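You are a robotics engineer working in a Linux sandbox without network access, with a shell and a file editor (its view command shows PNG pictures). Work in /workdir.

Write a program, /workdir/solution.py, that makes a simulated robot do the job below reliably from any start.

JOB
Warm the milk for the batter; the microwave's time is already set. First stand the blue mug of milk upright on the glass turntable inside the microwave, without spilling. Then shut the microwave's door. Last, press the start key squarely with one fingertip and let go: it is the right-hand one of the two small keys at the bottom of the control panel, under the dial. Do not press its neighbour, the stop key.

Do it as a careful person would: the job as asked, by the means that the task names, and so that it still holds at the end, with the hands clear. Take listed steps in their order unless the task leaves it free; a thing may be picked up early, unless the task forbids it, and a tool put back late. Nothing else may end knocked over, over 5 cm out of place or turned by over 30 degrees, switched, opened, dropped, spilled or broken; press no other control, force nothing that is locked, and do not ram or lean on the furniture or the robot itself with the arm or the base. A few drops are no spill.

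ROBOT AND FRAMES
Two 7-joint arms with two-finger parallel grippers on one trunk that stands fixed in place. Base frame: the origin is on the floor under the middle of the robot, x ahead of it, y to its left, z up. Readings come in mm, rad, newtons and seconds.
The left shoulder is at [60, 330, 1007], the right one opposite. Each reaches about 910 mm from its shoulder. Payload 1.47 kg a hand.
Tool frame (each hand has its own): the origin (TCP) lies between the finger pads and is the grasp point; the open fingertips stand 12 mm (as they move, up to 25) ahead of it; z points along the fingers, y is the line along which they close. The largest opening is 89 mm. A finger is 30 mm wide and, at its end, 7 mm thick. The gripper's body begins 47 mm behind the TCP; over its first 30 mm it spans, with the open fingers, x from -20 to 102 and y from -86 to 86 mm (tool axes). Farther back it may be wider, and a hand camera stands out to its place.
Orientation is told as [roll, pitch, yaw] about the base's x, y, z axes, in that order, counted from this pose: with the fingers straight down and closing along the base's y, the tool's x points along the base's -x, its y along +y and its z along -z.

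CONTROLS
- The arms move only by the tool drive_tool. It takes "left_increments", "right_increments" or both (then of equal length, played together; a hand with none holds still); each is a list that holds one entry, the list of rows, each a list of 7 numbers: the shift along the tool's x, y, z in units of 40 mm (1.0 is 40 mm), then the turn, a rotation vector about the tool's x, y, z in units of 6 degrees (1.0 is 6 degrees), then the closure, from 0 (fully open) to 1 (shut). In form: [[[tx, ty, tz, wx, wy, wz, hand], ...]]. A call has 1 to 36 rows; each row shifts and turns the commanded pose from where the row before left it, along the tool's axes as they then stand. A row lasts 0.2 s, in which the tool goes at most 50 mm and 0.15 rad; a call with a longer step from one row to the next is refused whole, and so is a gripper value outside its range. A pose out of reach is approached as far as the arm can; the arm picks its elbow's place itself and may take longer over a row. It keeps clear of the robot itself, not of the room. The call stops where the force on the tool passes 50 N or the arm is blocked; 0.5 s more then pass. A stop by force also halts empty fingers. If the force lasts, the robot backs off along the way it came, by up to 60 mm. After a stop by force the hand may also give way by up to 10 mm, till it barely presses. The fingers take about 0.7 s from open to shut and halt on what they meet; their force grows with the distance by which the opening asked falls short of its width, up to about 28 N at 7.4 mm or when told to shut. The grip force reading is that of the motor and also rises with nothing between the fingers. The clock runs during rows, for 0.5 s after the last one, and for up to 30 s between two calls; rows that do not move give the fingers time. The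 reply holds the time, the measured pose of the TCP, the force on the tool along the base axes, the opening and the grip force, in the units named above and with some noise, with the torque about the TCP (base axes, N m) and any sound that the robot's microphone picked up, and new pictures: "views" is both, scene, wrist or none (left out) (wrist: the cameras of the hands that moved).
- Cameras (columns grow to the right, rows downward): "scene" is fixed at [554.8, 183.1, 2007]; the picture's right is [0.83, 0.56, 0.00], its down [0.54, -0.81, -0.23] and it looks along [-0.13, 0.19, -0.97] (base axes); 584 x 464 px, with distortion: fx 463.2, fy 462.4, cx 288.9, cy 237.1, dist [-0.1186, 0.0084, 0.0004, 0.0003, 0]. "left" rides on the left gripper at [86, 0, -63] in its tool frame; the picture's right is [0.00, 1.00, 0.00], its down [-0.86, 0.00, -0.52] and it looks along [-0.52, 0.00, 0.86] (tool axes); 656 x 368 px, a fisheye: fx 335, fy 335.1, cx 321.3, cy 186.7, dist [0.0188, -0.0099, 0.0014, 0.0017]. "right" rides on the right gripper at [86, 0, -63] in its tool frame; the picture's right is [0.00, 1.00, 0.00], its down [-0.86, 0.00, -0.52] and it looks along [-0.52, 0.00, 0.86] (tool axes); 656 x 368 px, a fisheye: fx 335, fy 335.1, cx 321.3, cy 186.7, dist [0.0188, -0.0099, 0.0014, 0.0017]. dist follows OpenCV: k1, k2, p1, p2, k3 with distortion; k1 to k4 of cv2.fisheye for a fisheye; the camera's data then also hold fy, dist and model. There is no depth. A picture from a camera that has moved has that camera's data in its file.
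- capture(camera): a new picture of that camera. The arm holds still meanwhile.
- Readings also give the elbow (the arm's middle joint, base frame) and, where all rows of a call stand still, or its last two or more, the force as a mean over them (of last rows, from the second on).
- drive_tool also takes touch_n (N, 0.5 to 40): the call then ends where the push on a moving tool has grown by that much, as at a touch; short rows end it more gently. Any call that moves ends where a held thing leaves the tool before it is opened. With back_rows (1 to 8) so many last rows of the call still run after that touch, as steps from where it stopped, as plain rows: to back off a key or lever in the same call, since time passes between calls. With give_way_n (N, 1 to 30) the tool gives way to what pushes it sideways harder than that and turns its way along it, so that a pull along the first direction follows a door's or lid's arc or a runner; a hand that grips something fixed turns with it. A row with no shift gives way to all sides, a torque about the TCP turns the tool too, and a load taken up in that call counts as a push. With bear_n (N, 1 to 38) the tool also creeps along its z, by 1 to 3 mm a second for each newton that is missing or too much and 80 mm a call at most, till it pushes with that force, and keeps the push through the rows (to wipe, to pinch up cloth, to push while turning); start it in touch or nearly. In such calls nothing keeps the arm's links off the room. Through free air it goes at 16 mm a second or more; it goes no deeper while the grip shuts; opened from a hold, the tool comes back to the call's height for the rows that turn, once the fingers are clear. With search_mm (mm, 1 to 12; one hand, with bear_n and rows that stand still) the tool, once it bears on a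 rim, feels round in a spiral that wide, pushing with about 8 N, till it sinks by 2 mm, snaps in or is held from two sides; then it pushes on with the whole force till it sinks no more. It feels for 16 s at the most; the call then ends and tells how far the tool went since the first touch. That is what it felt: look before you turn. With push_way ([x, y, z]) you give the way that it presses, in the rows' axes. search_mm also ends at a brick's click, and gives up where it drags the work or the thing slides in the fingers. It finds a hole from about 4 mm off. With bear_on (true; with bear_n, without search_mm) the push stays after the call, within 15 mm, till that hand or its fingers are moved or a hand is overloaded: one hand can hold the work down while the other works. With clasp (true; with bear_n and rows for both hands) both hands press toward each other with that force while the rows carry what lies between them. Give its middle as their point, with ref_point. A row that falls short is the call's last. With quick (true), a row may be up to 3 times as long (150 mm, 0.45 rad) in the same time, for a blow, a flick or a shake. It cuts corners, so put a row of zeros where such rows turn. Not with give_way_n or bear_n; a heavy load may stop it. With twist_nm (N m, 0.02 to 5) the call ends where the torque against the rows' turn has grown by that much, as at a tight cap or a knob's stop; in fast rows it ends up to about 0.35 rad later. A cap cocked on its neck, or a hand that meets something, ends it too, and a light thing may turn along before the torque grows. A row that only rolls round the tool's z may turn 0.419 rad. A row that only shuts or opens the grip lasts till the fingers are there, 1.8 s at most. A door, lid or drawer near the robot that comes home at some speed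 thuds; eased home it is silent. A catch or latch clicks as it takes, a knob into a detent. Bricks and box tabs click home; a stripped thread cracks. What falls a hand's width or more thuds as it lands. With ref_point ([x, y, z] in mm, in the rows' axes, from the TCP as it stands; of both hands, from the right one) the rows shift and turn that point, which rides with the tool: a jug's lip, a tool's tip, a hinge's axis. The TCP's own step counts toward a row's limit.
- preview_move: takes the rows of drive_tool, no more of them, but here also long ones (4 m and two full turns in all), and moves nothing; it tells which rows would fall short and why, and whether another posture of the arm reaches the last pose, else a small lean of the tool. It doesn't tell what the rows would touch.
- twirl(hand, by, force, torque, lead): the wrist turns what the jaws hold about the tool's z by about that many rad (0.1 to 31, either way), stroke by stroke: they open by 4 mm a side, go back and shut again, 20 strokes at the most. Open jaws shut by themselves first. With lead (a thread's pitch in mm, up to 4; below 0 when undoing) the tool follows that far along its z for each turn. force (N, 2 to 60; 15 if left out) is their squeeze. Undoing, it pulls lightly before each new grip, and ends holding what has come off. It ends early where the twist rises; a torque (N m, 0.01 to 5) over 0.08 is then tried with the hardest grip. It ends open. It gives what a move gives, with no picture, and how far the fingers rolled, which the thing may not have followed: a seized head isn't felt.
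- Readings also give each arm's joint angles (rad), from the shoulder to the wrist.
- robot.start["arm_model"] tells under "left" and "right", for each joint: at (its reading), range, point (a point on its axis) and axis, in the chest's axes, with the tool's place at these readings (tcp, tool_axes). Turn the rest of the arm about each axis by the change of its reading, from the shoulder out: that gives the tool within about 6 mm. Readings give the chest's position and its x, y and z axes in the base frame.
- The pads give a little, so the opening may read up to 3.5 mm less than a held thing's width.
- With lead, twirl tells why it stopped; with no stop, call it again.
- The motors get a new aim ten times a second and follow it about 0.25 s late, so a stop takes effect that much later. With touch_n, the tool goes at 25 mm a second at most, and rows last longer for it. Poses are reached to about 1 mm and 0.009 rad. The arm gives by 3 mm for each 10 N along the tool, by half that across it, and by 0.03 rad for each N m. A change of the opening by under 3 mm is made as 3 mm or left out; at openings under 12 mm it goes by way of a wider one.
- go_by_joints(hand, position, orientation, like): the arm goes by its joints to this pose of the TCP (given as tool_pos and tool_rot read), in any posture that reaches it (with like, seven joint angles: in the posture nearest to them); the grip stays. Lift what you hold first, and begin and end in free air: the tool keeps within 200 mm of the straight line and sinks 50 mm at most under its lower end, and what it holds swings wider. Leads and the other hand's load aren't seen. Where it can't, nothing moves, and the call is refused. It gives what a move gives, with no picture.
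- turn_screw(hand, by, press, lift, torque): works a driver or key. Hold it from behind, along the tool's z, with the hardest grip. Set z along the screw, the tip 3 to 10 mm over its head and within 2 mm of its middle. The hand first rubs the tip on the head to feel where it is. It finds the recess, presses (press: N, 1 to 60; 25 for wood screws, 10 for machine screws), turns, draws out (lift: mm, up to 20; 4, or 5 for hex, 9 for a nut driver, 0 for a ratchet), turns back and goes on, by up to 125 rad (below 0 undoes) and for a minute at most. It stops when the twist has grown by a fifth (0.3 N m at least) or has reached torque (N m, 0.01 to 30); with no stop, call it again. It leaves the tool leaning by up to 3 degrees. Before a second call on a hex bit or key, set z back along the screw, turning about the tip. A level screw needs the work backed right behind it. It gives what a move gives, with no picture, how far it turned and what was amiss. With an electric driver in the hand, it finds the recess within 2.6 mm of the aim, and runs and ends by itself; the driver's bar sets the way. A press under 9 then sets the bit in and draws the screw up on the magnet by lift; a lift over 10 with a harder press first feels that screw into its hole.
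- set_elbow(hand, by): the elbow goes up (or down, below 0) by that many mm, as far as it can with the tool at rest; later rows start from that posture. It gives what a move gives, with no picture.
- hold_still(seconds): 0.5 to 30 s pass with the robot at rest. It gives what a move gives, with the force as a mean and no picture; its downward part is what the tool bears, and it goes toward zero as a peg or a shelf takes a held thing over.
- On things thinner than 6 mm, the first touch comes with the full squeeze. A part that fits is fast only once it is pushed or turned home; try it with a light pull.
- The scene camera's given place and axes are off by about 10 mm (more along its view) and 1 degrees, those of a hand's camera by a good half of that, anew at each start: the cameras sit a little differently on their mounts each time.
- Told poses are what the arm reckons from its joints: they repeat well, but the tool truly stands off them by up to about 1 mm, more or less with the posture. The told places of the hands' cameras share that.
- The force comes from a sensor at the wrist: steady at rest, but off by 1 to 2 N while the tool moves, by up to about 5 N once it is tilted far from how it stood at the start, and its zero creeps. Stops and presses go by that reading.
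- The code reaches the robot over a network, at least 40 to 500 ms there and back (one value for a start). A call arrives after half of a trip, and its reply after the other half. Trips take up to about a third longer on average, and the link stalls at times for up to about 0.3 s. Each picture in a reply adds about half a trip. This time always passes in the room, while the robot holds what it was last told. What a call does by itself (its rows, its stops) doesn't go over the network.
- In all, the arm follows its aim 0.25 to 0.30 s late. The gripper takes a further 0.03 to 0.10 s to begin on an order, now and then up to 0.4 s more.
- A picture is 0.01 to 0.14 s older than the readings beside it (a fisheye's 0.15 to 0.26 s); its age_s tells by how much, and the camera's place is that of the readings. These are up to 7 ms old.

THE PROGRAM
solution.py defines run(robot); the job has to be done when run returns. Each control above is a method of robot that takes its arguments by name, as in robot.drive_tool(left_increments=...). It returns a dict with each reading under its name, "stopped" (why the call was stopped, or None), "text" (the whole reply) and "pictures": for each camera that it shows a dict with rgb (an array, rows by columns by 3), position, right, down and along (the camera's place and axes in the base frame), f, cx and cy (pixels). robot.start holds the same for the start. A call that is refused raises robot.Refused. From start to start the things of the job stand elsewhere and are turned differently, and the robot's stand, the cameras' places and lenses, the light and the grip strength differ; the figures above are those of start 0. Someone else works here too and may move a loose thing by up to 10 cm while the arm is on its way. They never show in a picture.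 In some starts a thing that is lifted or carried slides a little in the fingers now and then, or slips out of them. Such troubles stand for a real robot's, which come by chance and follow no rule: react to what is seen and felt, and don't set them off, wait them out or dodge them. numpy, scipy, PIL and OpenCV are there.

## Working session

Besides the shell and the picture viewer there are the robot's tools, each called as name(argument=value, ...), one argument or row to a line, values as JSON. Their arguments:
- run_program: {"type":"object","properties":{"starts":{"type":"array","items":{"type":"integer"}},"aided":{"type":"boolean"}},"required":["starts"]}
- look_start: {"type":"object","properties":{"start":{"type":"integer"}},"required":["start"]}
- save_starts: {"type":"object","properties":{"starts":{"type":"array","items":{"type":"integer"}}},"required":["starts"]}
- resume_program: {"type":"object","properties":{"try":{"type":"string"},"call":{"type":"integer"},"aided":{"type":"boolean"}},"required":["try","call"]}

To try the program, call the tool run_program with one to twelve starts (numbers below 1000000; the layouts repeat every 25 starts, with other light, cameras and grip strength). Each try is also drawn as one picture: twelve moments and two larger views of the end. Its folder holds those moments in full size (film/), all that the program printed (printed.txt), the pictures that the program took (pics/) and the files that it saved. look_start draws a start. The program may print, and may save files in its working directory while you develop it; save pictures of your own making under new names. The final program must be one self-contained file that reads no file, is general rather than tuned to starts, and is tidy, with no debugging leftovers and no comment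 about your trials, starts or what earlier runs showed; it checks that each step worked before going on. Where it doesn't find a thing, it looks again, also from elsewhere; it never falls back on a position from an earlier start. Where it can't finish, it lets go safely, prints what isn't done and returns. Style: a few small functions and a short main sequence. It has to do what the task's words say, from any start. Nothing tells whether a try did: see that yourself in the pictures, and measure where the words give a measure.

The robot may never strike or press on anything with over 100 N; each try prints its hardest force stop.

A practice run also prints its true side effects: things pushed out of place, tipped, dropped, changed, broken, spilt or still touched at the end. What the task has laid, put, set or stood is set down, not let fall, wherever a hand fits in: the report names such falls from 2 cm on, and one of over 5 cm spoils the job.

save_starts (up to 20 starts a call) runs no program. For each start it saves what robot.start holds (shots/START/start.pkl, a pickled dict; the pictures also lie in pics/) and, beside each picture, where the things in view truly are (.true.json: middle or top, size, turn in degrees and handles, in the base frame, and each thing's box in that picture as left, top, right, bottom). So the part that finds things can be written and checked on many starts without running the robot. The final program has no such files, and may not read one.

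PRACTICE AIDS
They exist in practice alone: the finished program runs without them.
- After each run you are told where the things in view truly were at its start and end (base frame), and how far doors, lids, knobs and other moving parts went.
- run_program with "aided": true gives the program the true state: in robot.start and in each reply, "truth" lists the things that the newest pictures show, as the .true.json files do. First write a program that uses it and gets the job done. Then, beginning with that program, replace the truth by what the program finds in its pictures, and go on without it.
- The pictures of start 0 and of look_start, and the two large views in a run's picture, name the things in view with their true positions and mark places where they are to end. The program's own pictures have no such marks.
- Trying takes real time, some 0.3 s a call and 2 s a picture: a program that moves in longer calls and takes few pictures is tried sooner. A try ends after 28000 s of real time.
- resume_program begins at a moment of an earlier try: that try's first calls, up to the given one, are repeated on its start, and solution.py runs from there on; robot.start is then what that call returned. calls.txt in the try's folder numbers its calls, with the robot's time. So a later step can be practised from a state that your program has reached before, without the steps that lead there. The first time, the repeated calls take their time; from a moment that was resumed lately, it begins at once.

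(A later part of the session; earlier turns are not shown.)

```bash
cd /workdir && ls && wc -l src/* && cat src/10_model.py && cat dev/build.sh && cat dev/trace.py
```

```text
dev
pics
runs
shots
solution.py
src
start0
  283 src/10_model.py
  336 src/20_plan.py
  326 src/30_vision.py
  121 src/40_rig.py
  278 src/50_main.py
 1344 total
"""Stand the mug of milk on the microwave's turntable, shut the door and press the start key.

The microwave, its door and the mug are found by matching solid models to the pictures. Each step
draws many possible tool paths, follows them with a model of either arm and runs the roomiest one.

Lengths are in mm, angles in rad, poses are 4 x 4 matrices. The oven's frame has its origin on the
floor under the door's hinge, x into the oven and y to the left.
"""
from contextlib import suppress
from dataclasses import dataclass

import cv2
import numpy as np
from scipy.ndimage import map_coordinates
from scipy.optimize import least_squares
from scipy.spatial.transform import Rotation

RNG = np.random.default_rng(0)
rad = np.radians


class Failed(Exception):
    """A step could not be done."""


# ---------------------------------------------------------------- poses and solids

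def shift(x=0.0, y=0.0, z=0.0):
    offset = np.stack(np.broadcast_arrays(x, y, z), -1)
    pose = np.tile(np.eye(4), offset.shape[:-1] + (1, 1))
    pose[..., :3, 3] = offset
    return pose


def turn(axis, angle):
    i, j = {"x": (1, 2), "y": (2, 0), "z": (0, 1)}[axis]
    pose = np.tile(np.eye(4), np.shape(angle) + (1, 1))
    pose[..., i, i] = pose[..., j, j] = np.cos(angle)
    pose[..., j, i], pose[..., i, j] = np.sin(angle), -np.sin(angle)
    return pose


def upright(x, y, z, yaw):
    return shift(x, y, z) @ turn("z", yaw)


def yaw_of(pose):
    return np.arctan2(pose[..., 1, 0], pose[..., 0, 0])


def wrap(angle):
    return (angle + np.pi) % (2 * np.pi) - np.pi


def apply(pose, points):
    return points @ np.swapaxes(pose[..., :3, :3], -1, -2) + pose[..., None, :3, 3]


def tool_pose(position, heading, pitch, roll=0.0):
    """The tool along a heading, pitched down and rolled; with no roll its camera is on top."""
    level = turn("y", np.pi / 2) @ turn("z", np.pi)
    return upright(*position, heading) @ turn("y", pitch) @ level @ turn("z", roll)


def box(x, y, z):
    """A solid as a row: middle, half sizes, yaw and the radius that rounds it seen from above."""
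    spans = np.array([x, y, z], float)
    return [*spans.mean(1), *np.ptp(spans, axis=1) / 2, 0.0, 0.0]


def cylinder(x, y, z, radius):
    return [x, y, np.mean(z), 0.0, 0.0, np.ptp(z) / 2, 0.0, radius]


def placed(solids, pose):
    moved = np.tile(solids, pose.shape[:-2] + (1, 1))
    moved[..., :3] = apply(pose, solids[:, :3])
    moved[..., 6] += yaw_of(pose)[..., None]
    return moved


def joined(*groups):
    batch = np.broadcast_shapes(*(g.shape[:-2] for g in groups))
    return np.concatenate([np.broadcast_to(g, batch + g.shape[-2:]) for g in groups], -2)


def gaps(centres, radii, solids):
    """The gap between every ball and every solid, shaped (..., balls, solids)."""
    solids = np.moveaxis(solids.astype(np.float32)[..., None, :, :], -1, 0)
    x, y, z = np.moveaxis(centres.astype(np.float32)[..., None, :], -1, 0)
    x, y, cos, sin = x - solids[0], y - solids[1], np.cos(solids[6]), np.sin(solids[6])

    def corner(a, b):
        outside = np.sqrt(np.maximum(a, 0) ** 2 + np.maximum(b, 0) ** 2)
        return outside + np.minimum(np.maximum(a, b), 0)

    flat = corner(abs(cos * x + sin * y) - solids[3], abs(cos * y - sin * x) - solids[4])
    return corner(flat - solids[7], abs(z - solids[2]) - solids[5]) - radii[:, None]


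def ball_gaps(centres, radii, other_centres, other_radii):
    squares = ((centres ** 2).sum(-1)[..., None] + (other_centres ** 2).sum(-1)[..., None, :]
               - 2 * centres @ np.swapaxes(other_centres, -1, -2))
    return np.sqrt(np.maximum(squares, 0)) - radii[:, None] - other_radii


def balls(capsules):
    """Rows of x, y, z and radius that fill capsules given as (one end, other end, radius)."""
    rows = []
    for a, b, radius in capsules:
        count = int(np.ceil(np.linalg.norm(np.subtract(a, b)) / max(radius, 11))) + 1
        rows += [[*centre, radius] for centre in np.linspace(a, b, count)]
    return np.array(rows)


# ---------------------------------------------------------------- the kitchen and the mug

COUNTER_Z, COUNTER_EDGE = 910.0, -137.0
TURNTABLE = np.array([195.0, -195.0, 962.0])
START_KEY = np.array([-3.0, -453.5, 959.0])
DOOR_TOP, DOOR_WIDTH, DOOR_OPEN = 1196.0, 373.0, rad(100)
MUG_RADIUS, MUG_HEIGHT = 39.0, 95.0

PANEL = box((1, 385), (-486, -377), (924, 1198))
KITCHEN = np.array([
    PANEL,
    box((31, 385), (-377, -363), (924, 1198)),           # right wall of the cavity
    box((31, 385), (-27, 1), (924, 1198)),               # left wall
    box((31, 385), (-377, 1), (1172, 1198)),             # roof
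    box((31, 385), (-377, 1), (910, 950)),               # floor
    box((355, 385), (-377, 1), (924, 1198)),             # back
    cylinder(*TURNTABLE[:2], (950, TURNTABLE[2]), 151),
    box((-22, 1), (-452, -411), (1047, 1087)),           # dial
    box((-3, 1), (-470, -393), (950, 968)),              # keys
    box((COUNTER_EDGE, 500), (-2000, 20), (0, COUNTER_Z)),
    box((-180, 0), (-2000, 20), (0, 865)),               # handles of the cupboards
    box((-2000, 500), (295, 600), (0, 2500)),            # side wall
    box((440, 800), (-2000, 600), (0, 2500)),            # back wall
    box((13, 365), (-850, -595), (910, 950)),            # mixer: foot, bowl, head
    cylinder(118, -723, (950, 1101), 102),
    box((15, 420), (-800, -655), (1101, 1262)),
    box((80, 440), (-1150, -820), (910, 1200)),          # bowl's handle and paper towel
])
DOOR = np.array([
    box((0, 28), (-DOOR_WIDTH, 0), (925, DOOR_TOP)),
    box((-46, 0), (-357, -337), (960, 1162)),            # handle
])
MUG = np.array([
    cylinder(0, 0, (0, MUG_HEIGHT), MUG_RADIUS),
    box((MUG_RADIUS, 77), (-7, 7), (20, 87)),            # handle
])
MUG_BALLS = balls([((0, 0, 45), (0, 0, 60), MUG_RADIUS), ((66, 0, 45), (66, 0, 74), 11)])


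def door_pose(oven, angle):
    return oven @ turn("z", -np.asarray(angle))


# ---------------------------------------------------------------- the robot's body

SIDE = {"left": -1, "right": 1}
OTHER = {"left": "right", "right": "left"}
SHOULDER = {"left": shift(60, 330, 1007), "right": shift(60, -330, 1007)}
JOINT_OFFSETS = [shift(), shift(), shift(0, 0, 293), shift(52.5), shift(-77.5, 0, 342.5),
                 shift(), shift(-76, 0, 97)]
FLANGE_TO_TOOL = upright(0, 0, 149.8, np.pi)
CAMERA_MOUNT = shift(86, 0, -63) @ turn("y", rad(-31.2))      # looks along its z, x is up
JOINT_LOW = np.array([-2.85, -1.3, -2.85, 0.6, -2.85, -1.57, -2.85])
JOINT_HIGH = np.array([2.85, 1.85, 2.85, 3.07, 2.85, 2.5, 2.85])
OPEN_GAP, FINGER_THICKNESS = 89.0, 7.5
TRUNK = np.array([
    box((-145, 165), (-475, 475), (600, 742)),           # platform
    cylinder(-100, 0, (742, 1400), 40),                  # mast
    box((-170, 70), (-125, 125), (1370, 1600)),          # head
])
LINK_BALLS = [balls(capsules) for capsules in (          # of the right arm; the left one mirrors it
    [((0, 0, -180), (0, 0, 0), 45), ((15, 15, 0), (15, -15, 0), 54), ((-15, 15, 0), (-15, -15, 0), 54),
     ((0, 60, 0), (0, 60, 0), 52)],
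    [((0, 68, 40), (0, 68, 125), 41), ((0, 34, 128), (0, 0, 130), 44), ((0, 0, 170), (0, 0, 170), 42)],
    [((0, 0, -90), (52, 40, 0), 44), ((52, 5, 0), (52, -65, 0), 42)],
    [((-26, -70, 23), (-77, -66, 68), 40), ((-77, -33, 69), (-77, 0, 70), 42),
     ((-77, 0, 110), (-77, 0, 190), 42)],
    [((0, -15, -120), (0, -58, -65), 34), ((0, -56, -30), (0, -54, 0), 37), ((0, -18, 0), (0, 20, 0), 40)],
    [((-38, 6, 0), (-76, 0, 0), 41), ((-76, 0, 35), (-76, 0, 75), 40)],
)]
LINK_OF_BALL = np.concatenate([[link] * len(rows) for link, rows in enumerate(LINK_BALLS)])
LINK_RADII = np.concatenate(LINK_BALLS)[:, 3]


def fingertip_reach(gap):
    return 25 - 13 * (gap / OPEN_GAP) ** 2


def finger_balls(gap):
    y, tip = (gap + FINGER_THICKNESS) / 2, fingertip_reach(gap)
    return balls([((x, side * y, tip - 4), (x, side * y, tip - 34), 4)
                  for side in (1, -1) for x in (-11, 0, 11)])


def palm_balls(gap):
    """The hand without its fingers: knuckles, body, camera on its stalk and the box opposite."""
    y, tip = gap / 2, fingertip_reach(gap)
    capsules = [((0, -32, -67), (0, 32, -67), 20), ((0, -24, -95), (0, 24, -95), 29),
                ((0, -16, -132), (0, 16, -132), 38), ((88, 0, -68), (88, 0, -68), 21),
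                ((70, 0, -85), (40, 0, -112), 9)]
    for side in (1, -1):
        capsules += [((0, side * (y + 11), tip - 46), (0, side * (y + 30), tip - 73), 12),
                     ((0, side * (y / 2 + 12), tip - 58), (0, side * (y / 2 + 12), tip - 58), 10),
                     ((-44, side * 10, -97), (-44, side * 10, -123), 16)]
    return balls(capsules)


def hand_balls(gap):
    return np.vstack([finger_balls(gap), palm_balls(gap)])


def link_poses(hand, q):
    """The poses of the seven links and the tool, shaped (..., 8, 4, 4)."""
    pose, poses = SHOULDER[hand], []
    for i, offset in enumerate(JOINT_OFFSETS):
        joint = turn("y", q[..., i]) if i % 2 else turn("z", SIDE[hand] * q[..., i])
        pose = pose @ offset @ joint
        poses.append(pose)
    return np.stack(poses + [pose @ FLANGE_TO_TOOL], -3)


def tool_at(hand, q):
    return link_poses(hand, q)[..., 7, :, :]


def link_centres(hand, poses):
    return np.concatenate([apply(poses[..., link, :, :], rows[:, :3] * [1, SIDE[hand], 1])
                           for link, rows in enumerate(LINK_BALLS)], -2)


def arm_balls(hand, q, gap=OPEN_GAP):
    """The centres and radii of the balls that fill an arm with its hand."""
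    poses, rows = link_poses(hand, q), hand_balls(gap)
    centres = np.concatenate([link_centres(hand, poses), apply(poses[..., 7, :, :], rows[:, :3])], -2)
    return centres, np.r_[LINK_RADII, rows[:, 3]]


def step_toward(hand, q, goal):
    """One least-motion step of the joints toward a tool pose, and how far off the tool was."""
    lever = 300.0
    poses = link_poses(hand, q)
    tool = poses[:, 7]
    axes = np.stack([poses[:, i, :3, 1] if i % 2 else SIDE[hand] * poses[:, i, :3, 2]
                     for i in range(7)], 1)
    arms = (tool[:, None, :3, 3] - poses[:, :7, :3, 3]) / lever
    rates = np.concatenate([np.cross(axes, arms), axes], 2)
    twist = Rotation.from_matrix(goal[:, :3, :3] @ np.swapaxes(tool[:, :3, :3], 1, 2)).as_rotvec()
    error = np.hstack([(goal[:, :3, 3] - tool[:, :3, 3]) / lever, twist])
    damped = np.swapaxes(rates, 1, 2) @ rates + 1e-4 * np.eye(6)
    step = (rates @ np.linalg.solve(damped, error[..., None]))[..., 0]
    step /= np.maximum(1, abs(step).max(1, keepdims=True) / 0.4)
    return q + step, np.linalg.norm(error, axis=1) * lever


def follow(hand, q, paths):
    """Joint angles along tool paths (paths, steps, 4, 4) and the numbers of those that work."""
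    alive, track = np.arange(len(q)), np.zeros(paths.shape[:2] + (7,))
    for i in range(paths.shape[1]):
        before = q
        for _ in range(3):
            q, miss = step_toward(hand, q, paths[alive, i])
        inside = ((q > JOINT_LOW) & (q < JOINT_HIGH)).all(1)
        works = inside & (miss < 2) & (abs(q - before).max(1) < 0.3)
        alive, q = alive[works], q[works]
        track[alive, i] = q
        if not len(alive):
            break
    return track[alive], alive


def postures(hand, goals, near):
    """For each tool pose a posture that tries to reach it, from a random guess or from near."""
    q = RNG.uniform(JOINT_LOW * [0.6, 0.6, 0.6, 1, 1, 1, 1], JOINT_HIGH * [0.6, 0.6, 0.6, 1, 1, 1, 1],
                    (len(goals), 7))
    q[::3] = near + RNG.normal(0, 0.2, q[::3].shape)
    for _ in range(22):
        q = step_toward(hand, np.clip(q, JOINT_LOW + 0.05, JOINT_HIGH - 0.05), goals)[0]
    return q
#!/bin/bash
# build.sh [extra files]: concatenates src into dev/sol.py and solution.py
cd /workdir; cat src/*.py > dev/sol.py; cat dev/sol.py "$@" > solution.py


import pickle, time, traceback
np.set_printoptions(precision=1,suppress=True,linewidth=170)
LOG=[]; OUT=[]; TRUTH={}; NOW=[0]
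def say(*a): OUT.append('%d %.0fs '%(len(LOG)-1,NOW[0])+' '.join(str(x) for x in a))
class Spy:
    def __init__(s,r): s.r=r; s.start=r.start; s.Refused=r.Refused; s.take(r.start); LOG.append(('start','',{},r.start))
    def take(s,rep):
        for t in rep.get('truth',[]): TRUTH[t['name']]=t
        NOW[0]=rep.get('t',NOW[0])
    def __getattr__(s,n):
        def f(**k):
            try: rep=getattr(s.r,n)(**k)
            except s.Refused as e: say('REFUSED',n,str(e)[:150]); raise
            s.take(rep); LOG.append((n,'',k,rep))
            if 't' in rep and n!='capture':
                extra=[l[:90] for l in rep['text'].split('\n') if not l.startswith(('left_','right_','chest','t:','right joints allow','left joints allow','stops so far','hardest press')) and 'as much as was asked' not in l]
                if extra: say(n[:5],extra)
            return rep
        return f
def oven_err(w):
    if 'microwave start button' not in TRUTH or 'microwave door' not in TRUTH: return ''
    p=np.array(TRUTH['microwave door']['pivot'][:2]); d=np.array(TRUTH['microwave start button']['centre'][:2])-p
    d=np.linalg.inv(upright(*p,0,np.arctan2(d[1],d[0])-np.arctan2(-453.4,-1.2)))@w.oven
    return np.r_[(apply(d,np.array([[0,-240,0.]]))[0]-[0,-240,0])[:2],np.degrees(yaw_of(d))]
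def mug_err(w):
    if 'mug' not in TRUTH or w.mug is None: return None if w.mug is None else (np.linalg.inv(w.oven)@w.mug)[:3,3]
    m=TRUTH['mug']; t=upright(m['centre'][0],m['centre'][1],m['foot_top_z'][0],rad(m['yaw']))@shift(-19)
    return np.r_[(w.mug-t)[:3,3],np.degrees(wrap(yaw_of(w.mug)-yaw_of(t)))]
def traced(name,tell):
    f=globals()[name]
    def g(*a,**k):
        r=f(*a,**k); t=tell(r,*a)
        if t is not None: say(name,*t)
        return r
    globals()[name]=g
traced('find_oven',lambda w,rig:(oven_err(w),'door %.1f'%np.degrees(w.door)))
traced('see',lambda v,rig,w,c:(c,'%.2f'%v.agreement,oven_err(w)))
traced('search_mug',lambda r,*a:('%.2f'%r[1],))
traced('guess_mug',lambda r,w,v:(r,mug_err(w)))
traced('inspect_mug',lambda r,rig,w:(r,mug_err(w)))
traced('choose',lambda p,*a:('None',) if p is None else None)
traced('still_fits',lambda r,*a:None if r else ('NO',))
traced('plan_carry',lambda r,w,k:(r[0].hand,'%.2f'%r[0].cost,{k:round(float(v[0]),2) for k,v in r[1].items() if k in('pitch','roll','heading','last_heading','x','y','depth')}))
traced('aim_at_mug',lambda r,rig,w,*a:(r is not None,mug_err(w)))
traced('slide_of',lambda r,*a:('%.1f %.1f %.2f'%(r[0],np.degrees(r[1]),r[2]),))
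traced('carry',lambda r,rig,w,h,p,m,e:(r,'gap',rig.gap(h),'load %.1f'%(-rig.reading[h+'_contact_force'][2]-e)))
traced('set_down',lambda r,rig,w,h,m:('z %.1f'%((rig.pose(h)@m)[2,3]),))
traced('push_home',lambda r,rig,w,h,s:(r,'%.1f'%distance(rig.pose(h),s)))
traced('push_door',lambda r,rig,w,a:(r,'%.0f -> %.1f'%(np.degrees(a),np.degrees(w.door))))
PATCH=[]
traced('display_patch',lambda r,*a:(PATCH.append(r),('%.3f'%(PATCH[-1]@PATCH[-2]),) if len(PATCH)%2==0 else None)[1])
traced('press_key',lambda r,*a:(r,))
_travel=Rig.travel
def travel(s,w,h,goal):
    n=len(LOG); r=_travel(s,w,h,goal); d=abs(s.q[h]-goal).max()
    if not r or d>.3 or len(LOG)-n>20: say('travel',h,r,'dq %.2f'%d,'calls',len(LOG)-n)
    return r
Rig.travel=travel
_run=run
def run(robot):
    t=time.process_time()
    try: _run(Spy(robot))
    except Exception: traceback.print_exc(); say('CRASH',traceback.format_exc()[-600:]); print(OUT[-1])
    finally:
        say('end cpu %.0f'%(time.process_time()-t))
        pickle.dump(LOG,open('log.pkl','wb')); open('trace.txt','w').write('\n'.join(OUT)+'\n')
```

```bash
cd /workdir && cat src/20_plan.py
```

```text
# ---------------------------------------------------------------- planning

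LIFT = 12.0            # how high the mug is carried over what lies under it
RISE = 22.0            # how high it passes over the turntable's edge
STAND_OFF = 90.0       # how far before the mug a grasp begins
KEY_STAND_OFF = 25.0
SHOULDER_DOUBT = 2.0   # a shoulder cannot make way: whatever may just clear it is given a try


@dataclass
class World:
    """What is known of the room and of the arms' postures."""
    oven: np.ndarray
    door: float
    mug: np.ndarray
    q: dict
    rest: dict
    fixtures: np.ndarray
    views: list
    mounts: dict

    def solids(self):
        """All that stands still: the kitchen (the control panel first), the trunk, the camera."""
        return joined(placed(KITCHEN, self.oven), self.fixtures)

    def all_solids(self):
        mug = [] if self.mug is None else [placed(MUG, self.mug)]
        return joined(self.solids(), placed(DOOR, door_pose(self.oven, self.door)), *mug)


@dataclass
class Options:
    """Tool paths (paths, steps, 4, 4) to choose from, with what a choice has to mind."""
    paths: np.ndarray
    costs: np.ndarray
    gap: float
    movers: np.ndarray     # the door and the mug at each step, as (paths, steps, solids, 8)
    touched: list          # those of the movers that the fingers are meant to touch


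@dataclass
class Plan:
    hand: str
    start: np.ndarray
    path: np.ndarray
    index: int
    cost: float


def crowding(gap, least, scale):
    """A cost that grows as a gap narrows and is infinite under the least one."""
    return np.where(gap < least, np.inf, np.exp(-(np.maximum(gap, least) - least) / scale))


def arm_room(hand, q, gap, solids, other_q):
    """The narrowest gap of an arm's links to the solids, and of the arm to the robot itself."""
    centres, radii = arm_balls(hand, q, gap)
    rank = np.r_[LINK_OF_BALL, np.full(len(radii) - len(LINK_RADII), 7)]
    room = gaps(centres[..., rank < 7, :], LINK_RADII, solids).min(-1)
    room = np.where(room.min(-1) > -SHOULDER_DOUBT, room[..., LINK_OF_BALL > 0].min(-1), 0)
    bulky = radii > 10
    centres, radii, rank = centres[..., bulky, :], radii[bulky], rank[bulky]
    others = arm_balls(OTHER[hand], other_q)
    to_other = ball_gaps(centres, radii, others[0][others[1] > 10], others[1][others[1] > 10])
    to_self = ball_gaps(centres, radii, centres, radii)[..., rank[:, None] - rank >= 3]
    return room, np.minimum(to_other.min((-1, -2)) - 25, to_self.min(-1) + 10)


def hand_cost(world, options, index):
    """How crowded the hand is along one of the paths."""
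    path, fingers, palm = options.paths[index], finger_balls(options.gap), palm_balls(options.gap)
    solids = joined(options.movers[index], world.solids())
    finger_room = gaps(apply(path, fingers[:, :3]), fingers[:, 3], solids).min((0, 1))
    finger_room[options.touched] = np.inf
    palm_room = gaps(apply(path, palm[:, :3]), palm[:, 3], solids).min((0, 1))
    return crowding(np.minimum(finger_room, palm_room), 4, 6).sum()


def arm_cost(world, hand, track, options, index):
    """How crowded and how near its joints' limits the arm is along one of the paths."""
    solids = joined(options.movers[index], world.solids())
    room, self_room = arm_room(hand, track, options.gap, solids, world.rest[OTHER[hand]])
    leeway = np.minimum(track - JOINT_LOW, JOINT_HIGH - track).min()
    return (2 * crowding(room.min(), 12, 15) + crowding(self_room.min(), 20, 15)
            + 2 * np.exp(-leeway / 0.13))


def choose(world, options, tries=2500, shortlist=150):
    """The best of the options with the hand and the posture to begin it in, or None."""
    costs = np.array([cost + hand_cost(world, options, i) if np.isfinite(cost) else cost
                      for i, cost in enumerate(options.costs)])
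    best = None
    for hand in SIDE:
        wrists = apply(options.paths, np.array([[0, 0, -247.0]]))[..., 0, :]
        reach = np.linalg.norm(wrists - SHOULDER[hand][:3, 3], axis=-1).max(1)
        usable = np.flatnonzero(np.isfinite(costs) & (reach < 720))
        if not len(usable):
            continue
        picks = np.resize(usable, tries)
        starts = postures(hand, options.paths[picks, 0], world.q[hand])
        tracks, alive = follow(hand, starts, options.paths[picks])
        picks = picks[alive]
        travel = (0.06 * np.linalg.norm(tracks[:, 0] - world.q[hand], axis=1)
                  + 0.12 * np.linalg.norm(world.rest[OTHER[hand]] - world.q[OTHER[hand]]))
        lower_bounds = costs[picks] + travel
        checked = 0
        for k in np.argsort(lower_bounds):
            if best and (lower_bounds[k] > best.cost or checked > shortlist):
                break
            cost = lower_bounds[k] + arm_cost(world, hand, tracks[k], options, picks[k])
            checked += np.isfinite(cost)
            if cost < (best.cost if best else np.inf):
                best = Plan(hand, tracks[k, 0], options.paths[picks[k]], picks[k], cost)
    return best


def still_fits(world, hand, options, index):
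    """Whether one of the paths can be followed from the posture that the arm is really in."""
    tracks, alive = follow(hand, world.q[hand][None], options.paths[[index]])
    return len(alive) > 0 and np.isfinite(options.costs[index] + hand_cost(world, options, index)
                                          + arm_cost(world, hand, tracks[0], options, index))


def through(waypoints, steps):
    """Rows of numbers that pass through the waypoints, in so many steps from each to the next."""
    points = [np.stack(np.broadcast_arrays(*point), -1) for point in waypoints]
    points = np.broadcast_arrays(*points)
    legs = [np.linspace(a, b, n + 1)[1:] for a, b, n in zip(points, points[1:], steps)]
    return np.moveaxis(np.concatenate([points[0][None]] + legs), 0, -2)


CARRY_STEPS = [3, 1, 2, 14, 3, 8, 1, 3, 7]
GRASP, LIFTED, IN_LANE, IN_FRONT, RISEN, HOVER, RELEASE = np.cumsum(CARRY_STEPS)[:7]


def grip_pose(way):
    """The tool over the foot of the mug, with x along the tool's heading."""
    return tool_pose((-way["back"], 0, MUG_HEIGHT - way["depth"]), 0, way["pitch"], way["roll"])


def draw_grasps(world, count, highest_pitch):
    """Random grasps round the mug's body in which the hand misses the handle and the room."""
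    draw = lambda low, high: RNG.uniform(low, high, 12 * count)
    pitch = np.minimum(draw(rad(2), highest_pitch), np.pi / 2)
    steep = pitch > rad(65)
    way = dict(pitch=pitch, roll=np.pi * steep * (draw(0, 1) < 0.5), back=draw(0, 6) * np.cos(pitch),
               depth=np.where(pitch < rad(25), draw(28, 42), draw(18, 28)),
               heading=rad(draw(-90, 90)) * np.where(steep, 2, 1))
    tools = upright(*world.mug[:3, 3], yaw_of(world.oven) + way["heading"]) @ grip_pose(way)
    rows = hand_balls(OPEN_GAP)
    room = np.concatenate([gaps(apply(some, rows[:, :3]), rows[:, 3], world.all_solids()).min((1, 2))
                           for some in np.array_split(tools, 12)])
    return {name: values[room > 4][:count] for name, values in way.items()}


def draw_insertions(world, count):
    """Ways to take the mug with a near level hand and stand it on the turntable."""
    way = draw_grasps(world, count, rad(24))
    draw = lambda low, high: RNG.uniform(low, high, len(way["pitch"]))
    short, aside = 75 * draw(0, 1) ** 2, draw(-15, 15)
    return dict(way, last_heading=rad(draw(-30, 35)), lane=draw(-98, -65), slant=draw(-50, 30),
                x=TURNTABLE[0] - short, y=TURNTABLE[1] + aside, z=TURNTABLE[2] + 0 * short,
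                cost=(np.hypot(short, aside) / 45) ** 2)


def draw_regrasps(world, count):
    """Ways to set the mug down nearer to the oven's mouth, its handle turned toward the oven."""
    way = draw_grasps(world, count, rad(105))
    draw = lambda low, high: RNG.uniform(low, high, len(way["pitch"]))
    mug = np.linalg.inv(world.oven) @ world.mug
    swing = wrap(rad(draw(-40, 40)) - yaw_of(mug)) * np.minimum(draw(0.2, 1.6), 1)
    y = np.where(draw(0, 1) < 0.5, draw(-300, -170), mug[1, 3] + draw(0, 1) * (-240 - mug[1, 3]))
    askew = np.maximum(abs(wrap(yaw_of(mug) + swing)) - rad(20), 0)
    return dict(way, last_heading=way["heading"] + swing, lane=draw(-98, -65), slant=0 * y,
                x=draw(-90, -50), y=y, z=COUNTER_Z + 0 * y, cost=(askew / rad(35)) ** 2 + abs(y + 230) / 150)


def carry_options(world, way):
    """The tool's paths for such ways: approach, carry the mug low along the counter, leave."""
    mug = np.linalg.inv(world.oven) @ world.mug
    (x, y, z), first, last = mug[:3, 3], way["heading"], way["last_heading"]
    goal_x, goal_y, goal_z, lane = way["x"], way["y"], way["z"], way["lane"]
    front_y, inside = goal_y + way["slant"], goal_z > COUNTER_Z
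    front_x = np.where(inside, lane, goal_x)
    spots = through([
        (x, y, z, first, STAND_OFF), (x, y, z, first, 0), (x, y, z + LIFT, first, 0),
        (lane, y, z + LIFT, first, 0), (lane, front_y, COUNTER_Z + LIFT, last, 0),
        (front_x, front_y, goal_z + np.where(inside, RISE, LIFT), last, 0),
        (goal_x, goal_y, goal_z + LIFT, last, 0),
        (goal_x, goal_y, goal_z, last, 0), (goal_x, goal_y, goal_z, last, STAND_OFF * (1 - 0.4 * inside)),
        (front_x + 60 * inside, front_y, goal_z + 10, last, STAND_OFF),
    ], CARRY_STEPS)
    foot = world.oven @ upright(*np.moveaxis(spots[..., :4], -1, 0))
    paths = foot @ grip_pose(way)[:, None] @ shift(z=-spots[..., 4])
    mugs = foot @ turn("z", yaw_of(mug) - first)[:, None]
    mugs[:, RELEASE:] = mugs[:, RELEASE, None]
    door = placed(DOOR, door_pose(world.oven, world.door))
    carried = apply(mugs[:, LIFTED + 1:RELEASE], MUG_BALLS[:, :3])
    room = np.array([gaps(centres, MUG_BALLS[:, 3], joined(world.solids(), door)).min()
                     for centres in carried])
    costs = way["cost"] + crowding(room, 5, 5)
    return Options(paths, costs, OPEN_GAP, joined(placed(MUG, mugs), door), [0])


def door_options(world, last_angle, count):
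    """Ways to swing the door to an angle with the shut fingers on its outer face."""
    draw = lambda low, high: RNG.uniform(low, high, count)
    first_angle = world.door
    if last_angle > 0:
        radius, height = draw(170, 320), draw(1160, 1176)
        pitch, roll = rad(draw(10, 90)), rad(90) * RNG.integers(-2, 3, count)
        first = rad(draw(-150, 120))
        last = first + draw(0, 1) * (first_angle - last_angle)
    else:
        radius, height = draw(250, 305), draw(1100, 1176)
        pitch, roll = rad(draw(0, 35)), rad(90) * RNG.integers(-1, 2, count)
        last = rad(draw(-35, 30))
        first = last - draw(0, 1) * first_angle
    spots = through([(first_angle, first, 50), (first_angle, first, 0), (last_angle, last, 0),
                     (last_angle, last, 55)], [2, 20, 2])
    angle, heading, away = np.moveaxis(spots, -1, 0)
    tools = tool_pose((0, -radius[:, None], height[:, None]), heading + angle, pitch[:, None], roll[:, None])
    tools = tools @ shift(z=-fingertip_reach(0))
    fingers = finger_balls(0)
    centres = apply(tools, fingers[:, :3])
    foremost = np.where(centres[..., 2] < DOOR_TOP, centres[..., 0] + fingers[:, 3], -np.inf).max(-1)
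    doors = door_pose(world.oven, angle)
    paths = doors @ shift(-foremost - away) @ tools
    costs = (320 - radius) / 300
    return Options(paths, costs, 0.0, joined(placed(DOOR, doors), placed(MUG, world.mug)), [0])


KEY_STEPS = [9, 3]


def key_options(world, count):
    """Ways from a view of the clock to the start key, met head on by one finger of the open hand.

    The hand is rolled, so that it clears the counter and its other finger passes beside the oven.
    """
    draw = lambda low, high: RNG.uniform(low, high, count)
    leaning = draw(0, 1)
    heading, pitch, roll = rad(draw(-14, 14)) * leaning, rad(draw(0, 16)) * leaning, rad(draw(-50, -22))
    tip = np.array([(x, -y - OPEN_GAP / 2, fingertip_reach(OPEN_GAP))
                    for x in (-11, 11) for y in (1, FINGER_THICKNESS - 1)])
    corners = apply(tool_pose((0, 0, 0), heading, pitch, roll), tip)
    weights = np.exp(corners[..., :1] - corners[..., :1].max(1, keepdims=True))
    contact = (corners * weights).sum(1) / weights.sum(1)
    contact[:, 0] = corners[..., 0].max(1)
    x, y, z = (START_KEY - contact).T
    spots = through([(draw(-190, -110), draw(-470, -400), draw(1140, 1190), heading, pitch, roll * draw(0, 0.5)),
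                     (x - KEY_STAND_OFF, y, z, heading, pitch, roll), (x, y, z, heading, pitch, roll)], KEY_STEPS)
    spots = np.moveaxis(spots, -1, 0)
    paths = world.oven @ tool_pose(spots[:3], *spots[3:])
    movers = placed(DOOR, door_pose(world.oven, np.zeros(paths.shape[:2])))
    panel, keys = len(DOOR), len(DOOR) + 8
    return Options(paths, (heading ** 2 + pitch ** 2) / rad(7) ** 2, OPEN_GAP, movers, [panel, keys])


def view_options(world, target, distance, elevation, count, heading=0.0):
    """Poses from which a hand's camera sees a point of the oven's frame, near the view asked for."""
    off = RNG.normal(0, 1, (3, count))
    distance = distance * np.exp(0.17 * off[0])
    heading, elevation = heading + rad(22) * off[1], elevation + rad(10) * off[2]
    eye = tool_pose(target, heading, elevation) @ shift(z=-distance) @ turn("y", rad(-6))
    paths = (world.oven @ eye @ np.linalg.inv(CAMERA_MOUNT))[:, None]
    rows = hand_balls(OPEN_GAP)
    room = gaps(apply(paths[:, 0], rows[:, :3]), rows[:, 3], world.all_solids()).min((1, 2))
    sight = apply(world.oven @ eye, np.linspace((0, 0, 0), (0, 0, 0.8), 20) * distance[:, None, None])
    sight_room = gaps(sight, np.zeros(20), world.all_solids()).min((1, 2))
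    costs = (off ** 2).sum(0) / 3 + crowding(room, 45, 20) + crowding(sight_room, 15, 30)
    movers = world.all_solids()[len(world.solids()):]
    return Options(paths, costs, OPEN_GAP, np.tile(movers, (count, 1, 1, 1)), [])


def room_for_door(world, hand, q):
    """The narrowest gap between an arm in this posture and the door on its way shut."""
    swing = placed(DOOR, door_pose(world.oven, np.linspace(0, world.door, 80))).reshape(-1, 8)
    return gaps(*arm_balls(hand, q), swing).min()


def rest_posture(world, hand):
    """A posture with the arm folded up and back, out of the other arm's and the door's way."""
    q = np.tile([0.0, -0.9, 0.0, 1.7, 0.0, -0.5, 0.0], (105, 1))
    q[:, 0], q[:, 6] = np.linspace(-2.6, 2.6, len(q)), np.clip(world.q[hand][6], -1.2, 1.2)
    centres, radii = arm_balls(hand, q)
    room = gaps(centres, radii, world.all_solids()).min((1, 2))
    swing_room = np.array([room_for_door(world, hand, posture) for posture in q])
    return q[np.argmax(np.minimum(room, 70) + 10 * np.clip(swing_room, -10, 40) - 4 * abs(q[:, 0] + 0.3))]


def free_room(world, hand, q, gap):
    """The narrowest gap round an arm that moves freely, for each posture."""
    solids, rows = world.all_solids(), hand_balls(gap)
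    room, self_room = arm_room(hand, q, gap, solids, world.q[OTHER[hand]])
    hand_room = gaps(apply(tool_at(hand, q), rows[:, :3]), rows[:, 3], solids).min((-1, -2))
    return np.minimum(np.minimum(room, self_room), hand_room)


def find_route(world, hand, goal, gap, margin=35.0):
    """Postures from the present one to the goal with free straight ways between them, or None."""
    ends = np.array([world.q[hand], goal])
    end_room = free_room(world, hand, ends, gap) - 3

    def is_free(a, b):
        q = np.linspace(a, b, int(abs(b - a).max() / 0.04) + 2)
        from_ends = abs(q[:, None] - ends).max(2)
        needed = np.minimum((end_room + 40 * np.maximum(from_ends - 0.1, 0)).min(1), margin)
        return all((free_room(world, hand, q[k::4], gap) >= needed[k::4]).all() for k in (0, 2, 1, 3)
                   if k < len(q))

    trees, route = [[[ends[0]]], [[ends[1]]]], None
    for attempt in range(1500):
        grown, other = trees[attempt % 2], trees[1 - attempt % 2]
        nearest = lambda tree, q: min(tree, key=lambda branch: ((branch[-1] - q) ** 2).sum())
        if attempt:
            aim = np.clip(ends[RNG.integers(2)] + RNG.normal(0, RNG.uniform(0.2, 1.5), 7),
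                          JOINT_LOW, JOINT_HIGH)
            branch = nearest(grown, aim)
            new = branch[-1] + (aim - branch[-1]) / max(1, abs(aim - branch[-1]).max() / 0.7)
            if not is_free(branch[-1], new):
                continue
            grown.append(branch + [new])
        bridge = nearest(other, grown[-1][-1])
        if is_free(grown[-1][-1], bridge[-1]):
            route = (grown[-1] + bridge[::-1])[::-1 if attempt % 2 else 1]
            break
    if route is None:
        return None
    short, at = [route[0]], 0
    while at < len(route) - 1:
        at = next(k for k in range(len(route) - 1, at, -1) if k == at + 1 or is_free(route[at], route[k]))
        short.append(route[at])
    return short
```

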